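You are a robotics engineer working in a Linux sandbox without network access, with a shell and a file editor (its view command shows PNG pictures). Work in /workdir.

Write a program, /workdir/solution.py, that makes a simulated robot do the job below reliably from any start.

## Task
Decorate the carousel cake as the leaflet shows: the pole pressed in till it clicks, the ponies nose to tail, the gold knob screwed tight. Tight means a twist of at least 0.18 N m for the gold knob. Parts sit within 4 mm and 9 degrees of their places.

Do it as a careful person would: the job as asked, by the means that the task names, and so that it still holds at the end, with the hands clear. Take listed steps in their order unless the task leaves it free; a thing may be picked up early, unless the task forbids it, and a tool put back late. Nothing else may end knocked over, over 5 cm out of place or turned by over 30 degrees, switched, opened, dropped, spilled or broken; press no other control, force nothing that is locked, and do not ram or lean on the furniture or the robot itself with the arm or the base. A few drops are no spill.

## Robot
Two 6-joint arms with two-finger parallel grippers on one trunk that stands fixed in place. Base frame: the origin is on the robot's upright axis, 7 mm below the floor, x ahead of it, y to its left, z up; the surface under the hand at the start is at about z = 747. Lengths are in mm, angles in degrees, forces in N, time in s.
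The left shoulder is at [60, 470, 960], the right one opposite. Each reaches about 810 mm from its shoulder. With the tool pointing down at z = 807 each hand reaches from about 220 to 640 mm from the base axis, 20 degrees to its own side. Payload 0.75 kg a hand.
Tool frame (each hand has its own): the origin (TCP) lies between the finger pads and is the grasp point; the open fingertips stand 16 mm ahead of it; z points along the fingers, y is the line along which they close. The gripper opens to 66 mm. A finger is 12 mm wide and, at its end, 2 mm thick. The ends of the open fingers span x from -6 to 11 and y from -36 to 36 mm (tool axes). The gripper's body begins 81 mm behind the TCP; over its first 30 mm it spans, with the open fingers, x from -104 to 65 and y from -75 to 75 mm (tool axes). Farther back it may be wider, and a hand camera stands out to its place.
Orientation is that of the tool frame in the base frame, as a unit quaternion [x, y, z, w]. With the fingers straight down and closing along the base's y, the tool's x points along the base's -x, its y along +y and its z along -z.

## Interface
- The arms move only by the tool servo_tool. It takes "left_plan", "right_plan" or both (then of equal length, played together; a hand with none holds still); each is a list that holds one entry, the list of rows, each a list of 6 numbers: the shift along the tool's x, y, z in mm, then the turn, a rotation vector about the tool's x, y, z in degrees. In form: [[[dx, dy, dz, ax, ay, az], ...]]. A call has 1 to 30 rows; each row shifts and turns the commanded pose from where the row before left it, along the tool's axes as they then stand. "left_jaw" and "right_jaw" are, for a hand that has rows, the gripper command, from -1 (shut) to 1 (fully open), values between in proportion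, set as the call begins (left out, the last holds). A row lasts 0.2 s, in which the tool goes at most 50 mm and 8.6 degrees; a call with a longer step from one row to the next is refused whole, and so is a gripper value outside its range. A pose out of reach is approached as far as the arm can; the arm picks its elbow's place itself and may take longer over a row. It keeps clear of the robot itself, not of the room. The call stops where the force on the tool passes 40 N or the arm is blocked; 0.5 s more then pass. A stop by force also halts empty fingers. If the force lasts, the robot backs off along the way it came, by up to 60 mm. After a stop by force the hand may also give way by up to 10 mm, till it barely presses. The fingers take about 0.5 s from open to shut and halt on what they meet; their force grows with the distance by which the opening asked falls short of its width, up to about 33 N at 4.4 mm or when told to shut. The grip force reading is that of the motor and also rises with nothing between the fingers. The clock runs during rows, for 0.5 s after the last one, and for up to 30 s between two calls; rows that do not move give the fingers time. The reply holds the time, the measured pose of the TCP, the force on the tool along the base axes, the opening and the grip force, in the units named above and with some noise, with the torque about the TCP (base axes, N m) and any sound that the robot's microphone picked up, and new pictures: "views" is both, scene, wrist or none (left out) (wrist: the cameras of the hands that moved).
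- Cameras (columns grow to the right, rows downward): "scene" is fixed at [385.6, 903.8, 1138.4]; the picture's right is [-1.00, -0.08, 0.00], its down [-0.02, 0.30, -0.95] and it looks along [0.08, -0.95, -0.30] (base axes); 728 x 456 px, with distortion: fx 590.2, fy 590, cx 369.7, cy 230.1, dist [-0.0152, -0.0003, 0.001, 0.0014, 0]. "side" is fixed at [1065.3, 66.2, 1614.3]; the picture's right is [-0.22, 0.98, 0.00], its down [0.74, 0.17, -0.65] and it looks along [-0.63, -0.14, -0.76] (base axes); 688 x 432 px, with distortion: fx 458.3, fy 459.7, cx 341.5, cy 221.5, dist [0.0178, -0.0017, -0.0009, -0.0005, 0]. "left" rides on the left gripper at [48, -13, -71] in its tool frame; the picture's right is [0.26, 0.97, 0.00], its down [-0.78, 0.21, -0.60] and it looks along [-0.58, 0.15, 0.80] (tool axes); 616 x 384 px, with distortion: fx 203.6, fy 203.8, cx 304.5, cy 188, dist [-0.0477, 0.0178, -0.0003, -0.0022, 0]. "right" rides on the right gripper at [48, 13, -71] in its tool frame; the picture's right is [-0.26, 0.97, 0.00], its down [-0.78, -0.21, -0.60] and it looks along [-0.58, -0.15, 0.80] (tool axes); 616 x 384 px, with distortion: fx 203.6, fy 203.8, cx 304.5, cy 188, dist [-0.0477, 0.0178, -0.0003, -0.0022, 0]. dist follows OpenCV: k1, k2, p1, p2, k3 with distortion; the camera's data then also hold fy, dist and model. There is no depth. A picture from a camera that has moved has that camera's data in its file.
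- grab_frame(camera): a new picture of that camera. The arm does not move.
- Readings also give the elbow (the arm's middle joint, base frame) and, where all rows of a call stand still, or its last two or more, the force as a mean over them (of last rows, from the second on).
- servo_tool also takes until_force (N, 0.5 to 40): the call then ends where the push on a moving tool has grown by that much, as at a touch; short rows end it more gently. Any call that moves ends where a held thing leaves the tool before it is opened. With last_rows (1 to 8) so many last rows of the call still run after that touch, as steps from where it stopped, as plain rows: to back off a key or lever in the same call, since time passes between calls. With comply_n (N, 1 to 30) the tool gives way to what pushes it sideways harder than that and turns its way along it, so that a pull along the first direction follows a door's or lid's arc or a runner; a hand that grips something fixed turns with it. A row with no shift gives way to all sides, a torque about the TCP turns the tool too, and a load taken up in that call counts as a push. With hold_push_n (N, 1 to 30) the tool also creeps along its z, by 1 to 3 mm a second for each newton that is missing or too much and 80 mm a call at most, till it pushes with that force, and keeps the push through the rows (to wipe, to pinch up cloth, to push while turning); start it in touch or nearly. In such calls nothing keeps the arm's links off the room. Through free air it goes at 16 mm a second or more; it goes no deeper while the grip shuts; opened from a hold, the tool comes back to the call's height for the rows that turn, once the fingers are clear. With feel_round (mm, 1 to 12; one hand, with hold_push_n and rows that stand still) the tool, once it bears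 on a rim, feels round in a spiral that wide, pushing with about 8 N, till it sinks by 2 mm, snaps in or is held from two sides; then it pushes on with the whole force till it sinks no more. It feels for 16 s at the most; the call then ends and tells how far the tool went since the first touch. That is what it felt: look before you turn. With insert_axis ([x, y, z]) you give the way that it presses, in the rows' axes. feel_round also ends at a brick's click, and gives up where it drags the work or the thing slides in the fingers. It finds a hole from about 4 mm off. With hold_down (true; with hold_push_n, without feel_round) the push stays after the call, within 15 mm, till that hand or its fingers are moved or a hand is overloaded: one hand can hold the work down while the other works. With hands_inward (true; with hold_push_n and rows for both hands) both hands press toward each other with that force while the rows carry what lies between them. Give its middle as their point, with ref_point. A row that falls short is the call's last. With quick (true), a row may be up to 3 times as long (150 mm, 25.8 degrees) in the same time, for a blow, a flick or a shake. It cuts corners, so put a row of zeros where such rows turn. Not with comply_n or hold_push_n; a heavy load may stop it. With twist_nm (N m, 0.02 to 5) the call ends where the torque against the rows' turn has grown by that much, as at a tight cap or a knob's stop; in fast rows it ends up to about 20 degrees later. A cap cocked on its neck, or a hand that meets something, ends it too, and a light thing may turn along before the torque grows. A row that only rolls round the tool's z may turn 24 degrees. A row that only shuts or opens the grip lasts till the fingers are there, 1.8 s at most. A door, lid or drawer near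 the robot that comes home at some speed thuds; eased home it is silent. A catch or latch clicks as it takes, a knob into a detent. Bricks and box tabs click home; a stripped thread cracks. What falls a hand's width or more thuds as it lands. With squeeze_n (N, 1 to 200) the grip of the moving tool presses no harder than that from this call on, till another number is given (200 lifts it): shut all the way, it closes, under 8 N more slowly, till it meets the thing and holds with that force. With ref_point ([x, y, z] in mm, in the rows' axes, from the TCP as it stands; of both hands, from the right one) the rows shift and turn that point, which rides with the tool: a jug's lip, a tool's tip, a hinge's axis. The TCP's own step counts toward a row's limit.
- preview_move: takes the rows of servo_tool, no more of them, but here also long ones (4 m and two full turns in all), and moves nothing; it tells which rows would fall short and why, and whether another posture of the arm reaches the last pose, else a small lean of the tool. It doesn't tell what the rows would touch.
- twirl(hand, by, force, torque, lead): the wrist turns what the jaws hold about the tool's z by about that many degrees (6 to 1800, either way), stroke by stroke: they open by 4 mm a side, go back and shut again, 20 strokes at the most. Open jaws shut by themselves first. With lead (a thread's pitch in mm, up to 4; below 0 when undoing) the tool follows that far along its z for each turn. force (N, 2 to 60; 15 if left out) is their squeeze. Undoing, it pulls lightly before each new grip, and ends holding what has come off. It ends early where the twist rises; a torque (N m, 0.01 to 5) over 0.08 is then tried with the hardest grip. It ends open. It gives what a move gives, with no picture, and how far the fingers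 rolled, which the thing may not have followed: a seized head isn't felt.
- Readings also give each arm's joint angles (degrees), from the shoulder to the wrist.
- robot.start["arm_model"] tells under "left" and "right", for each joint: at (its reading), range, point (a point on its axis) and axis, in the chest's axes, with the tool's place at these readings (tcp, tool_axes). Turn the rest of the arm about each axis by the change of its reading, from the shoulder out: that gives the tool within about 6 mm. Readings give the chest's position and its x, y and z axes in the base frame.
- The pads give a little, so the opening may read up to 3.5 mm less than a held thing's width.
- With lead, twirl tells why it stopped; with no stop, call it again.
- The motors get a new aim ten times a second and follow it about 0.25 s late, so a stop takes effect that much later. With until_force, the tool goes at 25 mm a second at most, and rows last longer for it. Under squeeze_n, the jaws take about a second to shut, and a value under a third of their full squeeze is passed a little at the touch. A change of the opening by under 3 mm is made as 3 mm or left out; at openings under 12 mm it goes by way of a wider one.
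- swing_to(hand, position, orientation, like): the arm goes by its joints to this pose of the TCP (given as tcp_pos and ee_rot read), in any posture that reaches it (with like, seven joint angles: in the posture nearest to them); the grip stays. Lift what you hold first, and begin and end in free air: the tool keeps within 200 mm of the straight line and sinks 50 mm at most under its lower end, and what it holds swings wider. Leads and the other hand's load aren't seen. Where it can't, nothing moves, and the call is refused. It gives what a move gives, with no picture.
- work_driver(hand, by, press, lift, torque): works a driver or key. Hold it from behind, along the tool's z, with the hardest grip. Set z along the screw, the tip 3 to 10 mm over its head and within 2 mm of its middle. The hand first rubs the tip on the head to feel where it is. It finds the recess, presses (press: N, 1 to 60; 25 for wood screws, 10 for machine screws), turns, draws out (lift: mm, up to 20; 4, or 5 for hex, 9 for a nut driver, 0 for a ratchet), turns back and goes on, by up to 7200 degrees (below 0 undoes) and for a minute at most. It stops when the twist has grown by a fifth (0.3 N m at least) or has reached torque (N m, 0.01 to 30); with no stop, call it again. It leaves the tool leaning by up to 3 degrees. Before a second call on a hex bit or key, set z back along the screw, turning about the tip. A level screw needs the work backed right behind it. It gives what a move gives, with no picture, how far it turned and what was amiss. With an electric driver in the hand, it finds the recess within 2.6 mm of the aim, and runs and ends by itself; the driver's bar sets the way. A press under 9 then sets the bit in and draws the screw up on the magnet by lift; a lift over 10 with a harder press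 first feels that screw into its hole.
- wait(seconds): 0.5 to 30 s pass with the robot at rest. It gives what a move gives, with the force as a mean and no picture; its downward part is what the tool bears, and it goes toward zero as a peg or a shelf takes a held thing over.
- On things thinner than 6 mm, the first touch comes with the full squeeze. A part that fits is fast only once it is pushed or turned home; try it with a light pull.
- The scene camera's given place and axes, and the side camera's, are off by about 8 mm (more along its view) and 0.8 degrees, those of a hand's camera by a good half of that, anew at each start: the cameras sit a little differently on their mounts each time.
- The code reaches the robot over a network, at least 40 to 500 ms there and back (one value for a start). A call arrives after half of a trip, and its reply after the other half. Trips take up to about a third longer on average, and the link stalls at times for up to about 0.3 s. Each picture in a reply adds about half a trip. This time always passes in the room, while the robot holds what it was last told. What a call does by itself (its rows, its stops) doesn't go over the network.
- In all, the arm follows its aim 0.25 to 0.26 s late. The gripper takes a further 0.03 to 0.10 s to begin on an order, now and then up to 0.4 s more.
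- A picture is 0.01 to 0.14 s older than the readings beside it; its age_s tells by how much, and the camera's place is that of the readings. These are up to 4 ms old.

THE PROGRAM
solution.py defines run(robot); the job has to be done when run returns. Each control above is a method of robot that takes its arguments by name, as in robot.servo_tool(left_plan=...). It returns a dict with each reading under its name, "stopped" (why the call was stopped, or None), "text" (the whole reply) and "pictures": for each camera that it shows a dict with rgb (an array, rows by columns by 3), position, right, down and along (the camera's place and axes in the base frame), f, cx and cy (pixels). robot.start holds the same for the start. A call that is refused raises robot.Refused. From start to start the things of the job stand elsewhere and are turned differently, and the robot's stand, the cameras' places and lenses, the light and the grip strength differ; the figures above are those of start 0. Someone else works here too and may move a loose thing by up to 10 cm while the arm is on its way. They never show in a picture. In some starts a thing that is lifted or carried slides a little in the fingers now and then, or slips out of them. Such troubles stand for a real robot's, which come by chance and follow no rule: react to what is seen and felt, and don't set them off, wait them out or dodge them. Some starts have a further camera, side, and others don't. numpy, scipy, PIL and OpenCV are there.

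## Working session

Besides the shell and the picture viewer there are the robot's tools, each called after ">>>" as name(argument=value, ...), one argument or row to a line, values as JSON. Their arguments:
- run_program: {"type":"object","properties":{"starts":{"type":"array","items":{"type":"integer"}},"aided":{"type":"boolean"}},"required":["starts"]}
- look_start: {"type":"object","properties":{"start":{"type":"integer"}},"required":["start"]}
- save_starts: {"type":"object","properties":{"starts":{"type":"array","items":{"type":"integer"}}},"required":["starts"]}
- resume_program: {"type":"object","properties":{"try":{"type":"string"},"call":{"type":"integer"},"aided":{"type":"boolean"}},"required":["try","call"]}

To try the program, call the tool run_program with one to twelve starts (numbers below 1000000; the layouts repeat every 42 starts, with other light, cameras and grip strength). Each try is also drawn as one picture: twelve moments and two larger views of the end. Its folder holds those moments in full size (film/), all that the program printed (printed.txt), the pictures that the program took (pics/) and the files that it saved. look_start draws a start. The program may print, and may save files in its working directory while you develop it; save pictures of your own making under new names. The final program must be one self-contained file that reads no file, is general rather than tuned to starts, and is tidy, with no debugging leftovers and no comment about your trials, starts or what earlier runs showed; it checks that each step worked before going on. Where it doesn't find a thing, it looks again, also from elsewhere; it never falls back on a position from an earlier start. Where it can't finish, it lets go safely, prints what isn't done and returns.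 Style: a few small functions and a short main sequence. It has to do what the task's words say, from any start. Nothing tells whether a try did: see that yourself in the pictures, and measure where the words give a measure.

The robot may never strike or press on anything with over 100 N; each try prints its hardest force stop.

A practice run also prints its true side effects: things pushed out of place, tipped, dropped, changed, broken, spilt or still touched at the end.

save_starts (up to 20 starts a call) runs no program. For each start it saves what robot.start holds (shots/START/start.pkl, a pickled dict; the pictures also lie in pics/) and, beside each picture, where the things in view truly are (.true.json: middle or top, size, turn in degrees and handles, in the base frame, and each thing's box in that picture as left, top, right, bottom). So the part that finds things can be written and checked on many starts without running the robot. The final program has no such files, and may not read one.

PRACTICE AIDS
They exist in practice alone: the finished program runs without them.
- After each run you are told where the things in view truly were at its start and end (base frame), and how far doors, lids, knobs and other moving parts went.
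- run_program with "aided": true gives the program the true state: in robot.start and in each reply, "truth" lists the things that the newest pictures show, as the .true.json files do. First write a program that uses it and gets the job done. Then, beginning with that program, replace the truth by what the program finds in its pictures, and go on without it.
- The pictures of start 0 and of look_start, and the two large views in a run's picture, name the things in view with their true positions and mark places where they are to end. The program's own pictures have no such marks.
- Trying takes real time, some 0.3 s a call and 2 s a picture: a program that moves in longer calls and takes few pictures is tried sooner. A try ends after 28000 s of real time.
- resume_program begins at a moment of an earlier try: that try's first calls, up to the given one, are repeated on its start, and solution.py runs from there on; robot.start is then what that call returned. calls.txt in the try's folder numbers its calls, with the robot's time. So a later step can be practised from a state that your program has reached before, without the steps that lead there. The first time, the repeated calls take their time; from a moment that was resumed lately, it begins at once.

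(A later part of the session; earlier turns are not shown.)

```bash
cd /workdir && ls && wc -l src/* && cat build.sh && cat dev/hook.py && ls runs | tail -30
```

```text
__pycache__
build.sh
data
dev
lay.py
lg
mont.py
pics
runs
shots
solution.py
src
start0
tmp
tw
  132 src/a_geometry.py
  114 src/b_shapes.py
  129 src/b_shapes2.py
  184 src/c_vision.py
  153 src/d_arm.py
   93 src/e_calibrate.py
  257 src/f_scene.py
  107 src/g_plan.py
   60 src/h_route.py
  223 src/i_handle.py
  264 src/j_job.py
 1716 total
#!/bin/bash
# build.sh [extra files]: solution.py = src/*.py + extras
cd /workdir; cat $(LC_ALL=C ls src/*.py) "$@" > solution.py; python -m py_compile solution.py && wc -l solution.py


import pickle,time,os,sys
np.set_printoptions(precision=2,suppress=True,linewidth=200)
LOG=open('log.txt','w',buffering=1);T0=time.time();CALLS=[0];PANELS=[]
KINDS={k.name:k for k in list(globals().values()) if isinstance(k,Kind)}
_SW=swivel;_RUN=run;SEEN=[];TRUE=[[]];DY=[0]
def truth(p,d):
    for x in TRUE[0]:
        if norm(np.array(x['centre'])[:2]-p[:2])<d: log('    TRUTH',x['name'],np.array(x['centre']),x['yaw'],x['tilt'])
def log(*a): print('[%d]'%CALLS[0],*a,file=LOG)
class Proxy:
    def __init__(s,robot): s.r=robot;s.start=robot.start;s.Refused=robot.Refused
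    def __getattr__(s,name):
        def call(**kw):
            r=getattr(s.r,name)(**kw);CALLS[0]+=1
            extra={k:v for k,v in r.items() if k not in s.start and 'mean force' not in k and 'allow a turn' not in k and k not in('taken','truth')}
            if extra or r['stopped']: log('REPLY',name,extra,r['stopped'])
            if r.get('truth'):
                TRUE[0]=r['truth'];y=[int(x['yaw']) for x in r['truth'] if 'deck' in x['name'] and 830<x['centre'][2]<872]
                if y and abs(wrap(y[0]-DY[0]))>2: log('DECK truly',y[0]);DY[0]=y[0]
            return r
        return call
def save_state(scene,**more):
    T=scene.things;ix=lambda t:None if t is None else T.index(t)
    pickle.dump(dict(calls=CALLS[0],table=scene.table,things=[(t.kind.name,t.pose,ix(t.base)) for t in T],done=[t.done for t in T],height=[t.height for t in T],more=more,extra={k:v for k,v in vars(scene).items() if k not in('arms','things','table','views','ground')},arms=[(a.faults,a.tips,a.command,a.mount,ix(a.held),a.grip) for a in scene.arms]),open(f'state_{CALLS[0]}.pkl','wb'));log('STATE saved','%.0fs'%(time.time()-T0))
def load_state(robot,f):
    D=pickle.load(open(f,'rb'));st=dict(robot.r.wait(seconds=.5));st['pictures']=pickle.load(open('/workdir/shots/0/start.pkl','rb'))['pictures'];robot.start=st
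    scene=Scene([Arm(robot,'left',1),Arm(robot,'right',-1)]);scene.table=D['table'];CALLS[0]=D['calls']+1;vars(scene).update(D['extra'])
    T=scene.things=[Thing(KINDS[n],p) for n,p,_ in D['things']]
    for t,(_,_,b) in zip(T,D['things']): t.base=None if b is None else T[b]
    for a,x in zip(scene.arms,D['arms']): a.faults,a.tips,a.command,a.mount,h,a.grip=x;a.command=a.command+a.reading*(a.command[2]<10);a.held=None if h is None else T[h]
    for t,d in zip(T,D.get('done',[])): t.done=d
    for t,d in zip(T,D.get('height',[t.place[2] for t in T])): t.height=d
    scene.ground=T[0];return scene
def overlay(view,body,others,table,label,size=300):
    s,p=body;o=Outline(view,s,p,others,table);px=view.project(apply(p,s.points));px=np.clip(px,0,view.rgb.shape[1::-1])
    c=(px.min(0)+px.max(0))/2;half=np.ptp(px,axis=0).max()/2+14;k=size/2/half
    im=cv2.warpAffine(view.rgb[...,::-1],np.array([[-k,0,size/2+k*c[0]],[0,-k,size/2+k*c[1]]]),(size,size),flags=cv2.INTER_CUBIC)
    if len(o.points):
        off,cl,_=o.measure(p,2)
        for a,ok in zip(o.pixels(p),(cl>.15)&(abs(off)<1.3)): cv2.circle(im,tuple(((size/2-k*(a-c))*4).round().astype(int)),3,(0,255,0) if ok else (255,0,255),-1,cv2.LINE_AA,2)
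    cv2.putText(im,label,(3,14),0,.45,(0,0,0),3);cv2.putText(im,label,(3,14),0,.45,(0,255,255));return im
def _locate(self,thing,views,spread,frame=None):
    before=thing.pose;others=self.bodies(thing);snap=[(t.kind.name,t.pose) for t in self.things];SEEN.clear();ok=_L(self,thing,views,spread,frame);pose,seen=thing.pose if ok else LAST[0][0],max(SEEN)
    log('  locate',thing.kind.name,len(views),'seen %.2f'%seen,'' if ok else 'FAILED','d',(pose-before)[:3,3],'dtilt %.1f'%tilt_of(inv(before)@pose),'at',pose[:3,3],'tilt %.1f yaw %.1f'%(tilt_of(pose),yaw_of(pose)))
    os.makedirs('fit',exist_ok=True);n=f'fit/{CALLS[0]:04d}_{len(os.listdir("fit")):04d}'
    for k,v in enumerate(views[:2]*(len(views)<4)): cv2.imwrite(f'{n}_{k}.jpg',overlay(v,(thing.kind.shape,pose),others,self.table,'%d %s %.2f'%(CALLS[0],thing.kind.name,seen)))
    pickle.dump((snap,self.things.index(thing),[getattr(v,'n',None) for v in views],spread,frame,self.table),open(n+'.pkl','wb'))
    return ok
_L=Scene.locate;Scene.locate=_locate;LAST=[0];_F=fit_shape
def fit_shape(*a): LAST[0]=_F(*a);SEEN.append(LAST[0][1]);return LAST[0]
_K=Scene.look
def _look(self,arm):
    v=_K(self,arm);v.n=CALLS[0];os.makedirs('view',exist_ok=True);o=self.other(arm)
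    cv2.imwrite(f'view/{v.n:04d}.png',v.rgb[::-1,::-1,::-1]);pickle.dump((v.focus,v.centre,v.lens,v.pose,[p for _,p in v.blockers],arm.opening,o.opening,o.side),open(f'view/{v.n:04d}.pkl','wb'));return v
Scene.look=_look

def wrap_fn(name,after):
    f=globals()[name]
    def g(*a,**k):
        r=f(*a,**k);after(r,*a,**k);return r
    g.__name__=name;globals()[name]=g
wrap_fn('best_moves',lambda r,S,t,st,g:log('PLAN',t.kind.name,len(st),'cost %.1f'%r[0],r[1][0].name,'lean %.0f h %.0f'%(180-tilt_of(r[1][1]),apply(r[1][1],PAD)[2]),'from',t.place.round(),'to',r[1][2].kind.name,r[1][3][:3,3].round(),'turn %.0f'%yaw_of(inv(t.pose)@r[1][3])))
wrap_fn('bring',lambda r,S,t,b,s,*a,**k:(log('DONE',t.kind.name,to_row(inv(b.pose@s)@t.pose)),save_state(S)))
wrap_fn('slide_cake',lambda r,S,*a:(log('CAKE at',S[CAKE].place),save_state(S)))
wrap_fn('grasp',lambda r,a,t:log('  grasp opening',a.opening))
wrap_fn('move',lambda r,S,a,t,g,b,p,f:log('  moved',t.kind.name,to_row(inv(p)@t.pose)))
def _settle(self,goal,tol,point=(0,0,0)):
    c=CALLS[0];IN[0]=1;_S(self,goal,tol,point);IN[0]=0;log('  settle',tol,'calls',CALLS[0]-c,'err',apply(self.tool,point)-apply(goal,point))
_S=Arm.settle;Arm.settle=_settle;IN=[0]
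def _glide(self,goal,*a,**k):
    _G(self,goal,*a,**k);p=self.grip[:3,3] if self.held else PAD
    if not IN[0]: log('  glide',k,'err',apply(self.tool,p)-apply(goal,p),'F',self.reply[self.name+'_force'],'open',self.opening)
_G=Arm.glide;Arm.glide=_glide
def _try(self,thing,*a):
    SEEN.clear();r=_BF(self,thing,*a)
    if SEEN: log('FOUND' if thing.lost else '  follow',thing.kind.name,np.sort(SEEN)[::-1][:2],*(('none',) if r is None else (r[:3,3],'tilt %.1f yaw %.1f'%(tilt_of(r),yaw_of(r)))))
    return r
_BF=Scene.best_fit;Scene.best_fit=_try
def _trouble(self,msg): log('TROUBLE',msg);Exception.__init__(self,msg)
Trouble.__init__=_trouble
wrap_fn('find_parts',lambda r,S:save_state(S))
wrap_fn('look_round',lambda r,S:save_state(S))
wrap_fn('screw_knob',lambda r,S:save_state(S));wrap_fn('tighten_knob',lambda r,S:save_state(S))
wrap_fn('follow_deck',lambda r,S,v:log('  deck yaw %.1f'%yaw_of(S[DECK].pose)))
wrap_fn('longest_stroke',lambda r,*a:log('STROKE',r[0].name,'lean %.0f'%(180-tilt_of(r[1])),r[2]))
wrap_fn('turn_knob',lambda r,S,*a:log('  stroke',a[0].__name__,r))
def pony_errors():
    g=lambda n:[t for t in TRUE[0] if n in t['name']];E={}
    for d in g('deck'):
        for t in g('pony'):
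            r=np.subtract(t['centre'],d['centre']);a=atan2(r[1],r[0]);k=a-wrap(a-d['yaw'],60);E[round((k-d['yaw'])/60)%6]='%.0f'%wrap(t['yaw']-k-90)
    return ','.join(E.get(k,'.') for k in range(6))
wrap_fn('canopy_turn',lambda r,S,a:log('  canopy turned %.1f'%r,pony_errors()))
def swivel(arm,pose,angle,*a,**o):
    p=arm.tool@arm.grip;_SW(arm,pose,angle,*a,**o);log('  swivel %.0f of %.0f'%(yaw_of(inv(p)@arm.tool@arm.grip),angle),'T',arm.reply[arm.name+'_wrist_torque'][2],arm.opening)
def run(robot):
    import resource
    try: _RUN(Proxy(robot))
    finally: pickle.dump(TRUE[0],open('truth_end.pkl','wb'));log('END %.0fs cpu %.0f mem %d'%(time.time()-T0,time.process_time(),resource.getrusage(0).ru_maxrss/1000))
051_start108
052_start108
053_start108
054_start108
055_start108
056_start108
057_start108
057_start59
057_start84
058_start107
058_start108
059_start103
059_start105
059_start106
059_start108
059_start111
059_start112
059_start86
060_start108
060_start112
061_start106
062_start106
063_start127
063_start129
063_start130
063_start131
063_start132
064_start129
065_start129
066_start129
```

```bash
cd /workdir && cat src/a_* src/b_shapes.py src/b_shapes2.py
```

```text
"""Decorates the carousel cake as its leaflet shows.

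The arms calibrate themselves from their hand cameras, find each part by fitting its shape to the pictures,
set it in place and look whether it sits. Lengths are in mm, angles in degrees, poses are 4x4 matrices.
"""
from contextlib import contextmanager, suppress
from dataclasses import dataclass
from functools import cached_property, lru_cache
from itertools import combinations

import cv2
import numpy as np
from numpy.linalg import inv, norm
from scipy import ndimage
from scipy.spatial import KDTree
from scipy.spatial.transform import Rotation

# ---------------------------------------------------------------- poses and kinematics

UP = np.array([0.0, 0.0, 1.0])
UPPER_ARM, ELBOW_OFFSET, FOREARM, HAND = 300.0, 59.5, 300.0, 199.8
JOINT_LOW = np.array([-120, -60, 26, -150, 12, -166])
JOINT_HIGH = np.array([120, 66, 168, 150, 120, 166])


def sin(angle):
    return np.sin(np.radians(angle))


def cos(angle):
    return np.cos(np.radians(angle))


def atan2(y, x):
    return np.degrees(np.arctan2(y, x))


def wrap(angle, period=360):
    return (angle + period / 2) % period - period / 2


def unit(vectors):
    return vectors / (norm(vectors, axis=-1, keepdims=True) + 1e-12)


def shift(x=0.0, y=0.0, z=0.0):
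    pose = np.eye(4)
    pose[:3, 3] = x, y, z
    return pose


def turn(axis, angle):
    i, j = {"x": (1, 2), "y": (2, 0), "z": (0, 1)}[axis]
    pose = np.tile(np.eye(4), np.shape(angle) + (1, 1))
    pose[..., i, i] = pose[..., j, j] = cos(angle)
    pose[..., j, i], pose[..., i, j] = sin(angle), -sin(angle)
    return pose


def from_row(row):
    """The pose for a shift and a rotation vector."""
    pose = shift(*row[:3])
    pose[:3, :3] = cv2.Rodrigues(np.radians(row[3:6]))[0]
    return pose


def to_row(pose):
    return np.r_[pose[:3, 3], Rotation.from_matrix(pose[:3, :3]).as_rotvec(degrees=True)]


def apply(pose, points):
    return np.asarray(points, float) @ pose[:3, :3].T + pose[:3, 3]


def upright(point, yaw=0.0):
    return shift(*point) @ turn("z", yaw)


def yaw_of(pose):
    return atan2(pose[1, 0], pose[0, 0])


def tilt_of(pose):
    return atan2(norm(pose[:2, 2]), pose[2, 2])


def between(start, end, share):
    return start @ from_row(to_row(inv(start) @ end) * share)


def camera_pose(picture):
    pose = shift(*picture["position"])
    pose[:3, :3] = Rotation.from_matrix(np.c_[picture["right"], picture["down"], picture["along"]]).as_matrix()
    return pose


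def pointing(azimuth, lean, roll=0.0):
    """The tool pointing down, its fingers leaning toward the azimuth."""
    return turn("z", azimuth) @ turn("y", 180 - np.asarray(lean)) @ turn("z", roll)


def link_poses(joints):
    """The poses of the forearm (at the elbow) and of the tool, seen from the shoulder."""
    q = np.moveaxis(np.asarray(joints, float), -1, 0)
    elbow = turn("z", q[0]) @ turn("y", q[1]) @ shift(ELBOW_OFFSET, 0, UPPER_ARM) @ turn("y", q[2]) @ turn("z", q[3])
    return elbow, elbow @ shift(z=FOREARM) @ turn("y", q[4]) @ turn("z", q[5]) @ shift(z=HAND)


def solve_joints(tools):
    """The joint angles for one or many tool poses; NaN where they are out of reach."""
    wrist = tools[..., :3, 3] - HAND * tools[..., :3, 2]
    upper, offset = np.hypot(UPPER_ARM, ELBOW_OFFSET), atan2(ELBOW_OFFSET, UPPER_ARM)
    stretch = ((wrist ** 2).sum(-1) - upper ** 2 - FOREARM ** 2) / (2 * upper * FOREARM)
    bend = np.degrees(np.arccos(np.where(abs(stretch) <= 1, stretch, np.nan)))
    waist = atan2(wrist[..., 1], wrist[..., 0])
    lift = (atan2(norm(wrist[..., :2], axis=-1), wrist[..., 2]) - offset
            - atan2(FOREARM * sin(bend), upper + FOREARM * stretch))
    rest = np.swapaxes(turn("z", waist) @ turn("y", lift + bend + offset), -1, -2) @ tools
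    return np.stack([waist, lift, bend + offset, atan2(rest[..., 1, 2], rest[..., 0, 2]),
                     atan2(norm(rest[..., :2, 2], axis=-1), rest[..., 2, 2]),
                     atan2(rest[..., 2, 1], -rest[..., 2, 0])], -1)


def joint_margin(joints):
    return np.nan_to_num(np.minimum(joints - JOINT_LOW, JOINT_HIGH - joints).min(-1), nan=-99)


def within_reach(tool, reach):
    """The pose, drawn level toward the shoulder as far as the wrist needs to lie within that distance."""
    wrist = tool[:3, 3] - HAND * tool[:3, 2]
    excess = norm(wrist[:2]) - np.sqrt(max(reach ** 2 - wrist[2] ** 2, 0))
    return shift(*-max(excess, 0) * unit(wrist[:2])) @ tool


# ---------------------------------------------------------------- shapes

# Mean and spread of each colour: log brightness, log red/green, log green/blue.
PALETTE = {
    "unknown": (4.6, 0.0, 0.0, 9, 9, 9),
    "table": (4.72, -0.36, 0.02, 0.40, 0.10, 0.07),
    "hand": (4.0, 0.0, 0.04, 0.45, 0.08, 0.10),
    "finger": (4.0, 0.0, 0.04, 0.45, 0.08, 0.10),
    "hole": (4.0, 0.1, 0.1, 0.60, 0.30, 0.30),
    "white": (5.4, 0.0, 0.03, 0.30, 0.06, 0.07),
    "grey": (4.95, 0.02, 0.06, 0.50, 0.06, 0.08),
    "gold": (4.3, 0.2, 0.75, 0.45, 0.20, 0.25),
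    "board": (4.7, 0.28, 0.82, 0.35, 0.08, 0.15),
    "cake": (4.9, 0.2, 0.45, 0.60, 0.25, 0.22),
    "ring": (5.1, 0.14, 0.38, 0.30, 0.08, 0.18),
    "wood": (4.9, 0.23, 0.42, 0.35, 0.08, 0.13),
    "yellow": (4.9, 0.12, 1.05, 0.35, 0.07, 0.25),
    "pink": (5.15, 0.33, -0.18, 0.35, 0.14, 0.08),
    "sugar": (5.35, 0.1, -0.05, 0.30, 0.18, 0.11),
    "brown": (4.35, 0.45, 0.5, 0.45, 0.15, 0.2),
    "red": (4.65, 1.05, -0.12, 0.40, 0.25, 0.12),
    "sky": (5.15, -0.27, -0.13, 0.25, 0.08, 0.05),
    "blue": (4.7, -0.55, -0.50, 0.45, 0.18, 0.15),
}
COLOUR = {name: index for index, name in enumerate(PALETTE)}
COLOUR_MEAN, COLOUR_SPREAD = np.hsplit(np.array(list(PALETTE.values()), np.float32), 2)


def circle(radius, z, sides=24, at=(0, 0), phase=0.0):
    angles = np.arange(sides) * 360 / sides + phase
    return np.c_[at[0] + radius * cos(angles), at[1] + radius * sin(angles), np.full(sides, z)]


def drum(colour, radius, low, high, top_radius=None, **how):
    return colour, circle(radius, low, **how), circle(top_radius or radius, high, **how)


def rectangle(x0, x1, y0, y1, z):
    return np.array([[x0, y0, z], [x1, y0, z], [x1, y1, z], [x0, y1, z]], float)


def box(colour, x0, x1, y0, y1, low, high):
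    return colour, rectangle(x0, x1, y0, y1, low), rectangle(x0, x1, y0, y1, high)


def plate(colour, thickness, *outline):
    """An upright plate with this outline in x and z."""
    return (colour, *(np.array([[x, side * thickness / 2, z] for x, z in outline]) for side in (-1, 1)))


class Shape:
    """Convex coloured solids, each spanned between two loops of points, with samples along their edges."""

    def __init__(self, solids, spacing=1.5):
        planes, edges, self.first_plane = [], [], []
        for colour, low, high in solids:
            count, middle = len(low), (low.mean(0) + high.mean(0)) / 2
            corners = [(low[i], low[i - 1], high[i]) for i in range(count)] + [low[:3], high[:3]]
            normals = unit(np.array([np.cross(b - a, c - a) for a, b, c in corners]))
            anchors = np.array([corner[0] for corner in corners])
            normals *= np.sign((normals * (anchors - middle)).sum(1))[:, None]
            self.first_plane.append(len(planes))
            planes += list(np.c_[normals, (normals * anchors).sum(1)])
            for i in range(count):
                for a, b, other in ((low[i], low[i - 1], count), (high[i], high[i - 1], count + 1),
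                                    (low[i], high[i], (i + 1) % count)):
                    steps = int(norm(b - a) / spacing) + 1
                    edges += [(a + (b - a) * (k + 0.5) / steps, unit(b - a), normals[i], normals[other])
                              for k in range(steps)]
        self.planes, self.sharp = np.array(planes, np.float32), np.ones(len(edges), bool)
        self.points, self.tangents, *self.faces = np.array(edges).transpose(1, 0, 2)
        self.colours = np.array([COLOUR[solid[0]] for solid in solids])
        self.corners = [np.r_[low, high] for _, low, high in solids]
        self.middle, self.size = (self.points.min(0) + self.points.max(0)) / 2, np.ptp(self.points, axis=0)
        self.radius = norm(self.points - self.middle, axis=1).max() + spacing

    def cast(self, origin, rays):
        """For each ray the distance to the first solid that it meets, and that solid's colour."""
        distance, colour = np.full(len(rays), np.inf), np.zeros(len(rays), int)
        near = norm(np.cross(self.middle - origin, rays), axis=1) < self.radius
        if near.any():
            slope = rays[near].astype(np.float32) @ self.planes[:, :3].T + np.float32(1e-12)
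            reach = (self.planes[:, 3] - self.planes[:, :3] @ origin.astype(np.float32)) / slope
            enter = np.maximum.reduceat(np.where(slope < 0, reach, 0), self.first_plane, axis=1)
            leave = np.minimum.reduceat(np.where(slope > 0, reach, np.inf), self.first_plane, axis=1)
            enter[enter > leave] = np.inf
            distance[near], colour[near] = enter.min(1), self.colours[enter.argmin(1)]
        return distance, colour

    def top_view(self, pose, step):
        """Seen from above on a grid round the pose: the points met (NaN heights beside it) and their colours."""
        size = (self.radius + norm(self.middle)) // step + 4
        grid = np.dstack(np.meshgrid(*[np.arange(-size, size + 1) * step] * 2, 0.0, indexing="ij")) + pose[:3, 3]
        eye = pose[:3, 3] + 2e4 * UP
        rays = unit(grid.reshape(-1, 3) - eye)
        distance, colour = self.cast(apply(inv(pose), eye), rays @ pose[:3, :3])
        grid[..., 2] = np.where(distance < np.inf, eye[2] + distance * rays[:, 2], np.nan).reshape(grid.shape[:2])
        return grid, colour.reshape(grid.shape[:2])

    @cached_property
    def cloud(self):
        """Points on its edges and upper faces."""
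        step = 4 + self.radius / 60
        points = np.r_[self.points, self.top_view(np.eye(4), step)[0].reshape(-1, 3)]
        points = points[np.isfinite(points[:, 2])]
        return points[np.unique(points // step, axis=0, return_index=True)[1]]

    def gaps(self, points, limit):
        """For each solid, how far at least all the points lie outside it, up to the limit."""
        points = points[(abs(points - self.middle) < self.size / 2 + limit).all(1)].astype(np.float32)
        heights = self.planes[:, :3] @ points.T - self.planes[:, 3:]
        return np.array([part.max(0).min(initial=limit) for part in np.split(heights, self.first_plane[1:])])


@lru_cache(maxsize=None)
def hand_shape(opening, camera_side=0):
    """The fingers, the gripper and the wrist in the tool's frame; with a side, the hand camera too."""
    solids = []
    for side in (-1, 1):
        loops = [rectangle(x0, x1, side * (opening / 2 + inner), side * (opening / 2 + outer), z)
                 for x0, x1, inner, outer, z in ((-3, 7.5, 0, 2.5, 16), (-8.5, 13, 0, 8, 0), (-28, 31, 4, 25, -45),
                                                 (-24, 24, 5, 26, -81))]
        solids += lofted("hand", loops)
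    solids += [box("hand", -36, 32, -75, 75, -104, -81), box("hand", -45, 28, -38, 38, -235, -104),
               box("hand", -120, -70, -25, 25, -140, -88), box("hand", -70, -45, -22, 22, -140, -112)]
    if camera_side:
        solids.append(box("hand", 32, 68, -25 * camera_side, -camera_side, -88, -70))
    return Shape(solids, spacing=12)


def lofted(colour, loops):
    return [(colour, low, high) for low, high in zip(loops, loops[1:])]


def cake_shape():
    solids = [drum("board", 141.5, 0, BOARD, sides=48), drum("grey", 13, 40, 90)]
    section = [(r, 0, z) for r, z in ((22, BOARD), (94, BOARD), (104, 30), (104, 50), (96, 68), (79, 81), (58, 83),
                                      (38, 74), (22, 52))]
    solids += lofted("cake", [apply(turn("z", angle), section) for angle in range(0, 361, 20)])
    for ring in RINGS:
        solids += [drum("ring", 17.7, BOARD, 16.5, at=ring, sides=12),
                   drum("board", 13.1, 16.5, 16.55, at=ring, sides=12)]
    shape = Shape(solids)
    radii = norm(shape.points[:, :2], axis=1)
    shape.sharp = (radii > 105) | (radii < 20) & (shape.points[:, 2] > 65)   # the sponge has no exact outline
    return shape


def deck_shape():
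    return Shape([drum("sky", 74, 0, 4, sides=48), drum("sky", 12, 4, 16), drum("hole", 5.5, 16, 16.05)]
                 + [drum("gold", 7.1, 4, 17, at=socket, sides=16) for socket in SOCKETS])


def canopy_shape():
    solids = [drum("white", 78, 0, 7.5, sides=32), drum("white", 78, 7.5, 21.7, 12, sides=32),
              drum("white", 12, 21.7, 36), drum("hole", 5.5, 36, 36.05)]
    section = [[12.05, 0, 21.75], [78.05, 0, 7.55], [78.05, 0, 0], [12.05, 0, 0]]
    for stripe in range(0, 360, 45):
        solids += lofted("red", [apply(turn("z", stripe + angle), section) for angle in (0, 11.25, 22.5)])
    return Shape(solids)


def pony_shape():
    return Shape([
        drum("gold", 2.45, 0, 80, sides=12),
        plate("sugar", 11, (-16, 42.5), (-12.4, 46.4), (8.5, 46.2), (12, 42.5), (12.6, 35), (9.4, 33), (-12, 32.8),
              (-14.8, 35)),
        plate("sugar", 8.3, (-15.2, 35.8), (-9.6, 31.7), (-15.7, 24.1), (-18.6, 25.1)),
        plate("sugar", 8.3, (8.1, 32.1), (13.3, 35.1), (17.2, 26.8), (15, 25.2)),
        plate("sugar", 8.1, (4, 45.3), (12.8, 40), (16, 55), (12, 59.8)),
        plate("sugar", 8.1, (12.8, 61.3), (21.7, 51.3), (20.2, 48), (12.8, 52.8)),
        plate("red", 11.9, (-6.7, 47), (4.4, 47), (3.3, 39), (-5.5, 39)),
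        plate("brown", 5, (-15.7, 45.4), (-21.2, 42), (-20.8, 33.7), (-14.9, 34.5)),
        plate("brown", 5, (2.7, 47), (8.5, 58.5), (11.5, 58.5), (6, 47))])


def holder_shape(x, y, height, holes, radius):
    return Shape([box("wood", -x, x, -y, y, 0, height)]
                 + [drum("hole", radius, height, height + 0.05, at=hole, sides=12) for hole in holes], spacing=3)


def meringue_shape(colour):
    return Shape(lofted(colour, [circle(r, z, 16) for r, z in ((11, 0), (12, 7), (11.1, 15), (6.2, 22), (0.8, 29))]))


@dataclass(eq=False)
class Kind:
    """A sort of thing, and how it is handled. Its frame has the origin at the middle of its foot."""
    name: str
    shape: Shape
    period: float = 0       # the least turn after which it looks the same; 0 if it is round
    grips: tuple = ()       # the heights down to which the fingertips may reach to grip it, the best first
    width: float = 0        # its width there
    depth: float = 0        # how far it goes into or onto its place
    squeeze: float = 200
    spins: tuple = ()       # turns to try when it is looked for, since it spins easily

    @property
    def stands(self):
        """Whether it can stand on the bare table."""
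        return self.width > 20

    @property
    def wide(self):
        """Whether it hides what is under it from the hand that holds it."""
        return self.shape.size[0] > 100


FINGERTIPS = Shape([("finger", rectangle(-3, 7.5, side * 33, side * 35.5, 16),
                     rectangle(-5.7, 10.2, side * 33, side * 38.2, 8)) for side in (-1, 1)], spacing=0.7)
FOREARM_SHAPE = Shape([box("hand", -30, 30, -35, 35, -30, FOREARM + 25)], spacing=15)
BOARD = 12.0
RINGS = circle(122.4, BOARD, 8, phase=22.5)
SOCKETS = circle(54, 4, 6)
PONY_SEATS = [upright(socket, 60 * number + 90) for number, socket in enumerate(SOCKETS)]
RACK_HOLES = [(x, y, 4) for x in (-28, 28) for y in (78, 0, -78)]
BLOCK_HOLES = circle(28, 4, 2)

PLINTH = Kind("robot's plinth", Shape([box("hand", 110, 190, -600, 600, z, z + 9) for z in (790, 808, 826)], spacing=10))
CAKE = Kind("cake", cake_shape(), 45, (81,), 26)
LEAFLET = Kind("leaflet", Shape([plate("white", 422, (0, 0), (154, 267), (157, 265), (4, 0))], spacing=6), 360)
RACK = Kind("rack", holder_shape(48, 108.5, 19, RACK_HOLES, 3), 180)
BLOCK = Kind("block", holder_shape(55, 26, 31, BLOCK_HOLES, 3), 180)
PINK_MERINGUE = Kind("pink meringue", meringue_shape("pink"), 0, (5.5,), 24, 3, 5)
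YELLOW_MERINGUE = Kind("yellow meringue", meringue_shape("yellow"), 0, (5.5,), 24, 3, 5)
POLE = Kind("pole", Shape([drum("white", 5, 0, 170), drum("white", 12, 22, 34)]), 0, (37,), 10, 22)
DECK = Kind("deck", deck_shape(), 60, (6.5,), 24, 136, spins=(-15, 15, 30))
BARREL = Kind("barrel", Shape([drum("white", 15, 0, 72), drum("hole", 5.5, -0.05, 72.05)]
                              + [drum("gold", 15.1, z - 1.3, z + 1.3) for z in (6.5, 36, 65.5)]), 0, (50, 36), 30, 120)
PINK_PONY = Kind("pink pony", pony_shape(), 360, (64,), 5, 13)
WHITE_PONY = Kind("white pony", pony_shape(), 360, (64,), 5, 13)
CANOPY = Kind("canopy", canopy_shape(), 45, (24,), 24, 48, spins=(-15, 15))
KNOB = Kind("knob", Shape([drum("gold", 13.8, 0, 13.5), drum("gold", 8, 13.5, 27.5)]), 0, (3,), 27, 6)
FLAG = Kind("flag", Shape([drum("white", 2.5, 0, 54, sides=12), plate("blue", 2, (2, 34), (27, 44), (2, 54))]),
            360, (36,), 5, 14, spins=(-25, 25, -50, 50))

KIT = ([CAKE, LEAFLET, DECK, CANOPY, RACK, BLOCK, BARREL, KNOB, POLE, FLAG]
       + [PINK_PONY, WHITE_PONY] * 3 + [PINK_MERINGUE, YELLOW_MERINGUE] * 4)
PONIES, MERINGUES = (PINK_PONY, WHITE_PONY), (PINK_MERINGUE, YELLOW_MERINGUE)
HOLES = {POLE: {BLOCK: BLOCK_HOLES + 5 * UP}, FLAG: {BLOCK: BLOCK_HOLES},
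         **dict.fromkeys(PONIES, {RACK: RACK_HOLES, DECK: SOCKETS})}
```

```bash
cd /workdir && cat src/d_arm.py src/g_plan.py
```

```text
# ---------------------------------------------------------------- one arm

HOME = np.array([0.0, -25, 115, 0, 75, 0])
JOINT_STIFFNESS = np.array([150, 265, 227, 15, 37, 12])
# How far off the camera's mount (6), the shoulder's mount (6), the joints' zeros (6) and their sag (4) may be.
FAULT_SPREAD = np.array([6, 6, 10, 0.6, 0.6, 0.6, 1.5, 1.5, 1.5, 0.3, 0.3, 0.01, 1, 1, 1, 3, 3, 3, 0.5, 0.5, 0.5, 0.5])


class Trouble(Exception):
    """A step did not work."""


def joint_error(faults, joints):
    _, lift, bend, roll, pitch, _ = np.moveaxis(joints, -1, 0)
    forearm = sin(lift + bend)
    loads = [sin(lift + 11) + 0.6 * forearm - 1.2, forearm - 1, forearm * sin(roll) * sin(pitch),
             forearm * cos(roll) * cos(pitch) + cos(lift + bend) * sin(pitch)]
    error = np.zeros_like(joints) + faults[12:18]
    error[..., 1:5] += faults[18:] * np.stack(loads, -1)
    return error


def joint_play(joints):
    """How far friction makes each joint trail its command."""
    return np.array([0.25, 0.18 + 0.3 * (sin(joints[1] + 11) + sin(joints[1] + joints[2])), 0.27, 0.05, 0.05, 0.05])


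def leverage(joints):
    """How far the tool goes along each axis for a degree of each joint."""
    places = link_poses(joints + np.eye(7, 6) * 0.01)[1][:, :3, 3]
    return (places[:6] - places[6]).T / 0.01


def stretch(start, end, length, angle):
    """Even steps of the joints, in none of which the tool goes or turns farther than that."""
    poses = link_poses(np.linspace(start, end, 9))[1]
    rows = np.array([to_row(inv(a) @ b) for a, b in zip(poses, poses[1:])])
    steps = 8 * max(norm(rows[:, :3], axis=1).max() / length, norm(rows[:, 3:], axis=1).max() / angle)
    return list(np.linspace(start, end, int(steps) + 2)[1:])


class Arm:
    """Moves one arm in true joint angles, allowing for the faults of its readings and the play in its joints."""

    def __init__(self, robot, name, side):
        self.robot, self.name, self.side = robot, name, side
        self.shoulder, self.tips, self.faults = shift(60, 470 * side, 960), np.eye(4), 0 * FAULT_SPREAD
        self.held, self.grip = None, None   # the thing in the hand, and its pose in the tool's frame
        self.snags = []                     # the tool's poses at which it has been stopped
        self.note(robot.start)
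        self.command, self.heard = self.reading, ""
        self.mount = inv(self.shoulder @ link_poses(self.reading)[1]) @ camera_pose(robot.start["pictures"][name])

    def note(self, reply):
        joints = np.delete(reply[f"{self.name}_joint angles"], 2) * [-self.side, 1, 1, -self.side, 1, -self.side]
        rounding = reply[f"{self.name}_tcp_pos"] - (self.shoulder @ link_poses(joints)[1])[:3, 3]
        self.reading = joints + np.linalg.pinv(leverage(joints)) @ rounding
        self.opening, self.reply = reply[f"{self.name}_grip_width"], reply

    def camera_at(self, reading, faults):
        flange = link_poses(reading + joint_error(faults, reading))[1]
        return self.shoulder @ from_row(faults[6:]) @ flange @ self.mount @ from_row(faults)

    @property
    def stand(self):
        return self.shoulder @ from_row(self.faults[6:])

    @property
    def joints(self):
        return self.reading + joint_error(self.faults, self.reading)

    @property
    def tool(self):
        return self.tool_at(self.joints)

    def tool_at(self, joints):
        return self.stand @ link_poses(joints)[1] @ self.tips

    def solve(self, tools):
        return solve_joints(inv(self.stand) @ tools @ inv(self.tips))

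    def solve_nearest(self, tool, reach=603):
        return solve_joints(within_reach(inv(self.stand) @ tool @ inv(self.tips), reach))

    def bodies(self, joints, opening, camera=True):
        return [(hand_shape(round(opening), self.side * camera), self.tool_at(joints)),
                (FOREARM_SHAPE, self.stand @ link_poses(joints)[0])]

    def send(self, rows, **options):
        for first in range(0, len(rows), 30):
            plan = [np.round(rows[first:first + 30], 4).tolist()]
            self.note(self.robot.servo_tool(**{f"{self.name}_plan": plan}, **options))
            self.heard += self.reply.get("heard", "")
            stop = self.reply["stopped"] or "fell short" * ("out of reach" in self.reply["text"])
            if "torque" in stop:
                self.command = self.reading
                return
            if stop:
                self.give_up(stop)

    def give_up(self, reason):
        self.command = self.reading
        self.snags.append(self.tool)
        raise Trouble(f"the {self.name} arm {reason}")

    def follow(self, path, push=0.0, **options):
        """Go through these joint angles, the command leading each joint by its play and by a downward push (N).

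        Without a push the tool is taken to be in free air, and what it misses its aim by is made up for later.
        """
        path = np.vstack([self.reading, path - joint_error(self.faults, np.array(path))])
        give = -push * np.degrees(np.degrees(leverage(path[-1])[2] / 1000) / JOINT_STIFFNESS)
        commands = [self.command]
        for joints, step in zip(path[1:], np.diff(path, axis=0)):
            commands += stretch(commands[-1], joints + give + joint_play(joints) * np.clip(step / 0.1, -1, 1), 48, 8.3)
        poses = link_poses(commands)[1]
        self.send([to_row(inv(a) @ b) for a, b in zip(poses, poses[1:])], **options)
        if not self.reply["stopped"]:
            self.command = commands[-1] - (0 if push else 0.5) * np.clip(path[-1] - self.reading, -1, 1)

    def sweep(self, waypoints, **options):
        """Go by the joints from waypoint to waypoint, slowing down at each."""
        path = [self.joints]
        for joints in waypoints:
            path += stretch(path[-1], joints, 38, 7)
            path.insert(-1, 0.25 * path[-2] + 0.75 * joints)
        self.follow(path[1:], **options)

    def glide(self, goal, step=15.0, **options):
        """Take the tool straight to a pose."""
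        row = to_row(inv(self.tool) @ goal)
        shares = np.linspace(0, 1, int(max(norm(row[:3]), 2.5 * norm(row[3:])) / step) + 2)[1:]
        self.follow([self.solve_nearest(between(self.tool, goal, share)) for share in shares], **options)

    def settle(self, goal, tolerance, point=(0, 0, 0)):
        """Correct the tool's pose in free air till that point of it is where the goal would have it."""
        for attempt in range(7):
            error = norm((apply(goal, point) - apply(self.tool, point)) * [1, 1, 0.5])
            if error < tolerance:
                break
            if error > 15 and attempt > 2:
                self.give_up("is held back")
            self.glide(goal)

    def jaw(self, opening):
        return {f"{self.name}_jaw": float(np.clip(opening / 33 - 1, -1, 1))}

    def snap(self):
        picture = self.robot.grab_frame(camera=self.name)["pictures"][self.name]
        self.reading = solve_joints(within_reach(inv(self.shoulder) @ camera_pose(picture) @ inv(self.mount), 605.5))
        return View(picture, self.camera_at(self.reading, self.faults), self.bodies(self.joints, self.opening, False))


# ---------------------------------------------------------------- planning

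PAD, BACKED_OFF = np.array([2.25, 0.0, 11.0]), shift(z=-40)
SPARE, HOPELESS, TURN_STEP = 10, 25, 7.5
AZIMUTHS, LEANS = np.arange(0, 360, TURN_STEP), np.arange(-21, 71, 7)


def crowding(bodies, points, table, margin):
    """A cost that is 0 while the bodies keep that margin from the points and the table, and great if they touch."""
    gaps = np.concatenate([np.r_[shape.gaps(apply(inv(pose), points), margin),
                                 min((shape.points @ pose[2, :3]).min() + pose[2, 3] - table, margin)]
                           for shape, pose in bodies])
    return ((1 - gaps / margin) ** 2).sum() + 10 * np.maximum(1 - gaps, 0).sum()


def strain(joints):
    """A cost for joint angles near or past their limits."""
    margin = joint_margin(joints)
    return np.where(margin < 0, np.inf, (np.maximum(20 - margin, 0) / 12) ** 2 + (joints[..., 3] / 150) ** 2)


@lru_cache(maxsize=None)
def grips_on(kind):
    """The tool's poses in the frame of a gripped thing, by height, lean and azimuth."""
    return np.array([[shift(z=height + 5 * cos(lean) + 5 * abs(sin(lean))) @ pointing(AZIMUTHS, lean) @ shift(*-PAD)
                      for lean in LEANS] for height in kind.grips])


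def unseen(arm, tools, point, bodies):
    """For each pose of the tool, whether the point is out of its camera's picture or behind one of the bodies."""
    cameras = tools @ arm.mount
    x, y, z = np.moveaxis(inv(cameras)[..., :3, :] @ [*point, 1], -1, 0)
    hidden, sights = (abs(x) > 1.3 * z) | (abs(y) > 0.78 * z), cameras[..., :3, 3].reshape(-1, 3) - point
    for shape, pose in bodies:
        reach = shape.cast(apply(inv(pose), point), unit(sights) @ pose[:3, :3])[0]
        hidden |= (reach < norm(sights, axis=1)).reshape(z.shape)
    return hidden


@lru_cache(maxsize=None)
def own_costs(kind, arm):
    """How awkward each grip is on a thing by itself.

    A thin thing should not hide its foot and its hole from the camera, nor be turned by the fingers as they shut.
    """
    grips, cloud = grips_on(kind), kind.shape.cloud
    costs, sides = np.zeros(grips.shape[:3]), cloud[norm(cloud[:, :2], axis=1) > kind.width]
    for index in np.ndindex(costs.shape):
        costs[index] = crowding([(hand_shape(kind.width + SPARE, arm.side), grips[index])], cloud, -np.inf, 12)
        if not kind.stands:
            eye = (grips[index] @ arm.mount)[:3, 3]
            costs[index] += 2 * (kind.shape.cast(eye, unit(np.outer([3, -12], UP) - eye))[0] < norm(eye) - 18).sum()
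            costs[index] += 2 * (crowding([(hand_shape(kind.width), grips[index])], sides, -np.inf, 1) > 7)
    if kind is FLAG:   # its pennant has to lie straight between the fingers, and not cover its stick
        costs += 30 * abs(sin(AZIMUTHS)) + 3 * np.outer(LEANS < 14, AZIMUTHS == 180)
    return costs - costs.min() + ((LEANS[:, None] - 15) / 60) ** 2 + 0.2 * np.arange(len(grips))[:, None, None]


def place_costs(scene, arm, thing, pose, rise):
    """How awkward each grip is for the arm, with the thing at that pose and risen above it."""
    tools, points = pose @ grips_on(thing.kind), scene.cloud(thing)
    points = points[norm(points - pose[:3, 3], axis=1) < 400]
    stages = arm.solve(tools), arm.solve(tools @ BACKED_OFF)
    costs = np.maximum(strain(stages[0]), strain(arm.solve(shift(z=rise) @ tools)))
    for snag in arm.snags:
        costs += 6 * np.exp(-(((tools - snag) / [0.8, 0.8, 0.8, 60]) ** 2).sum((-1, -2)))
    for index in zip(*np.nonzero(costs + own_costs(thing.kind, arm) < HOPELESS)):
        costs[index] += np.nanmax([crowding(arm.bodies(joints[index], thing.kind.width + SPARE), points, scene.table, 12)
                                   for joints in stages])
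    return costs


def entry_costs(scene, arm, thing, pose):
    """A cost for each grip with which the hand would not see the hole or the pin for a thing at that pose."""
    kind, mouth = thing.kind, pose @ shift(z=thing.kind.depth + 2)
    hidden = unseen(arm, mouth @ shift(z=10) @ grips_on(kind), mouth[:3, 3], scene.bodies(thing))
    return hidden * 6 * (kind.depth > 5 and not kind.wide)


def obstacles(scene, arm):
    other = scene.other(arm)
    return np.concatenate([scene.cloud(arm.held)] + [apply(pose, shape.cloud)
                                                     for shape, pose in other.bodies(other.joints, other.opening)])


def travel(scene, arm, goal, opening=None):
    """Go to these joint angles by the route that keeps the hand and its load best clear of everything."""
    points, width = obstacles(scene, arm), opening or arm.opening

    def raised(joints, height):
        tool = arm.tool_at(joints)
        joints = arm.solve_nearest(shift(z=max(scene.table + height - tool[2, 3], 0)) @ tool, 600)
        return np.clip(joints, JOINT_LOW - 3, JOINT_HIGH + 3)

    def cost(route):
        total = 0
        for start, end in zip([arm.joints] + route, route):
            for joints in stretch(start, end, 20, 8):
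                load = [(arm.held.kind.shape, arm.tool_at(joints) @ arm.grip)] if arm.held else []
                total += 0.02 + crowding(arm.bodies(joints, width) + load, points, scene.table, 30)
        return total

    routes = [[raised(arm.joints, height), *detour, raised(goal, height), goal]
              for height in (130, 190, 250, 310, 370, 430) for detour in ([], [raised(HOME, height)])]
    arm.sweep(min([[goal]] + routes, key=cost), **(arm.jaw(opening) if opening else {}))
```

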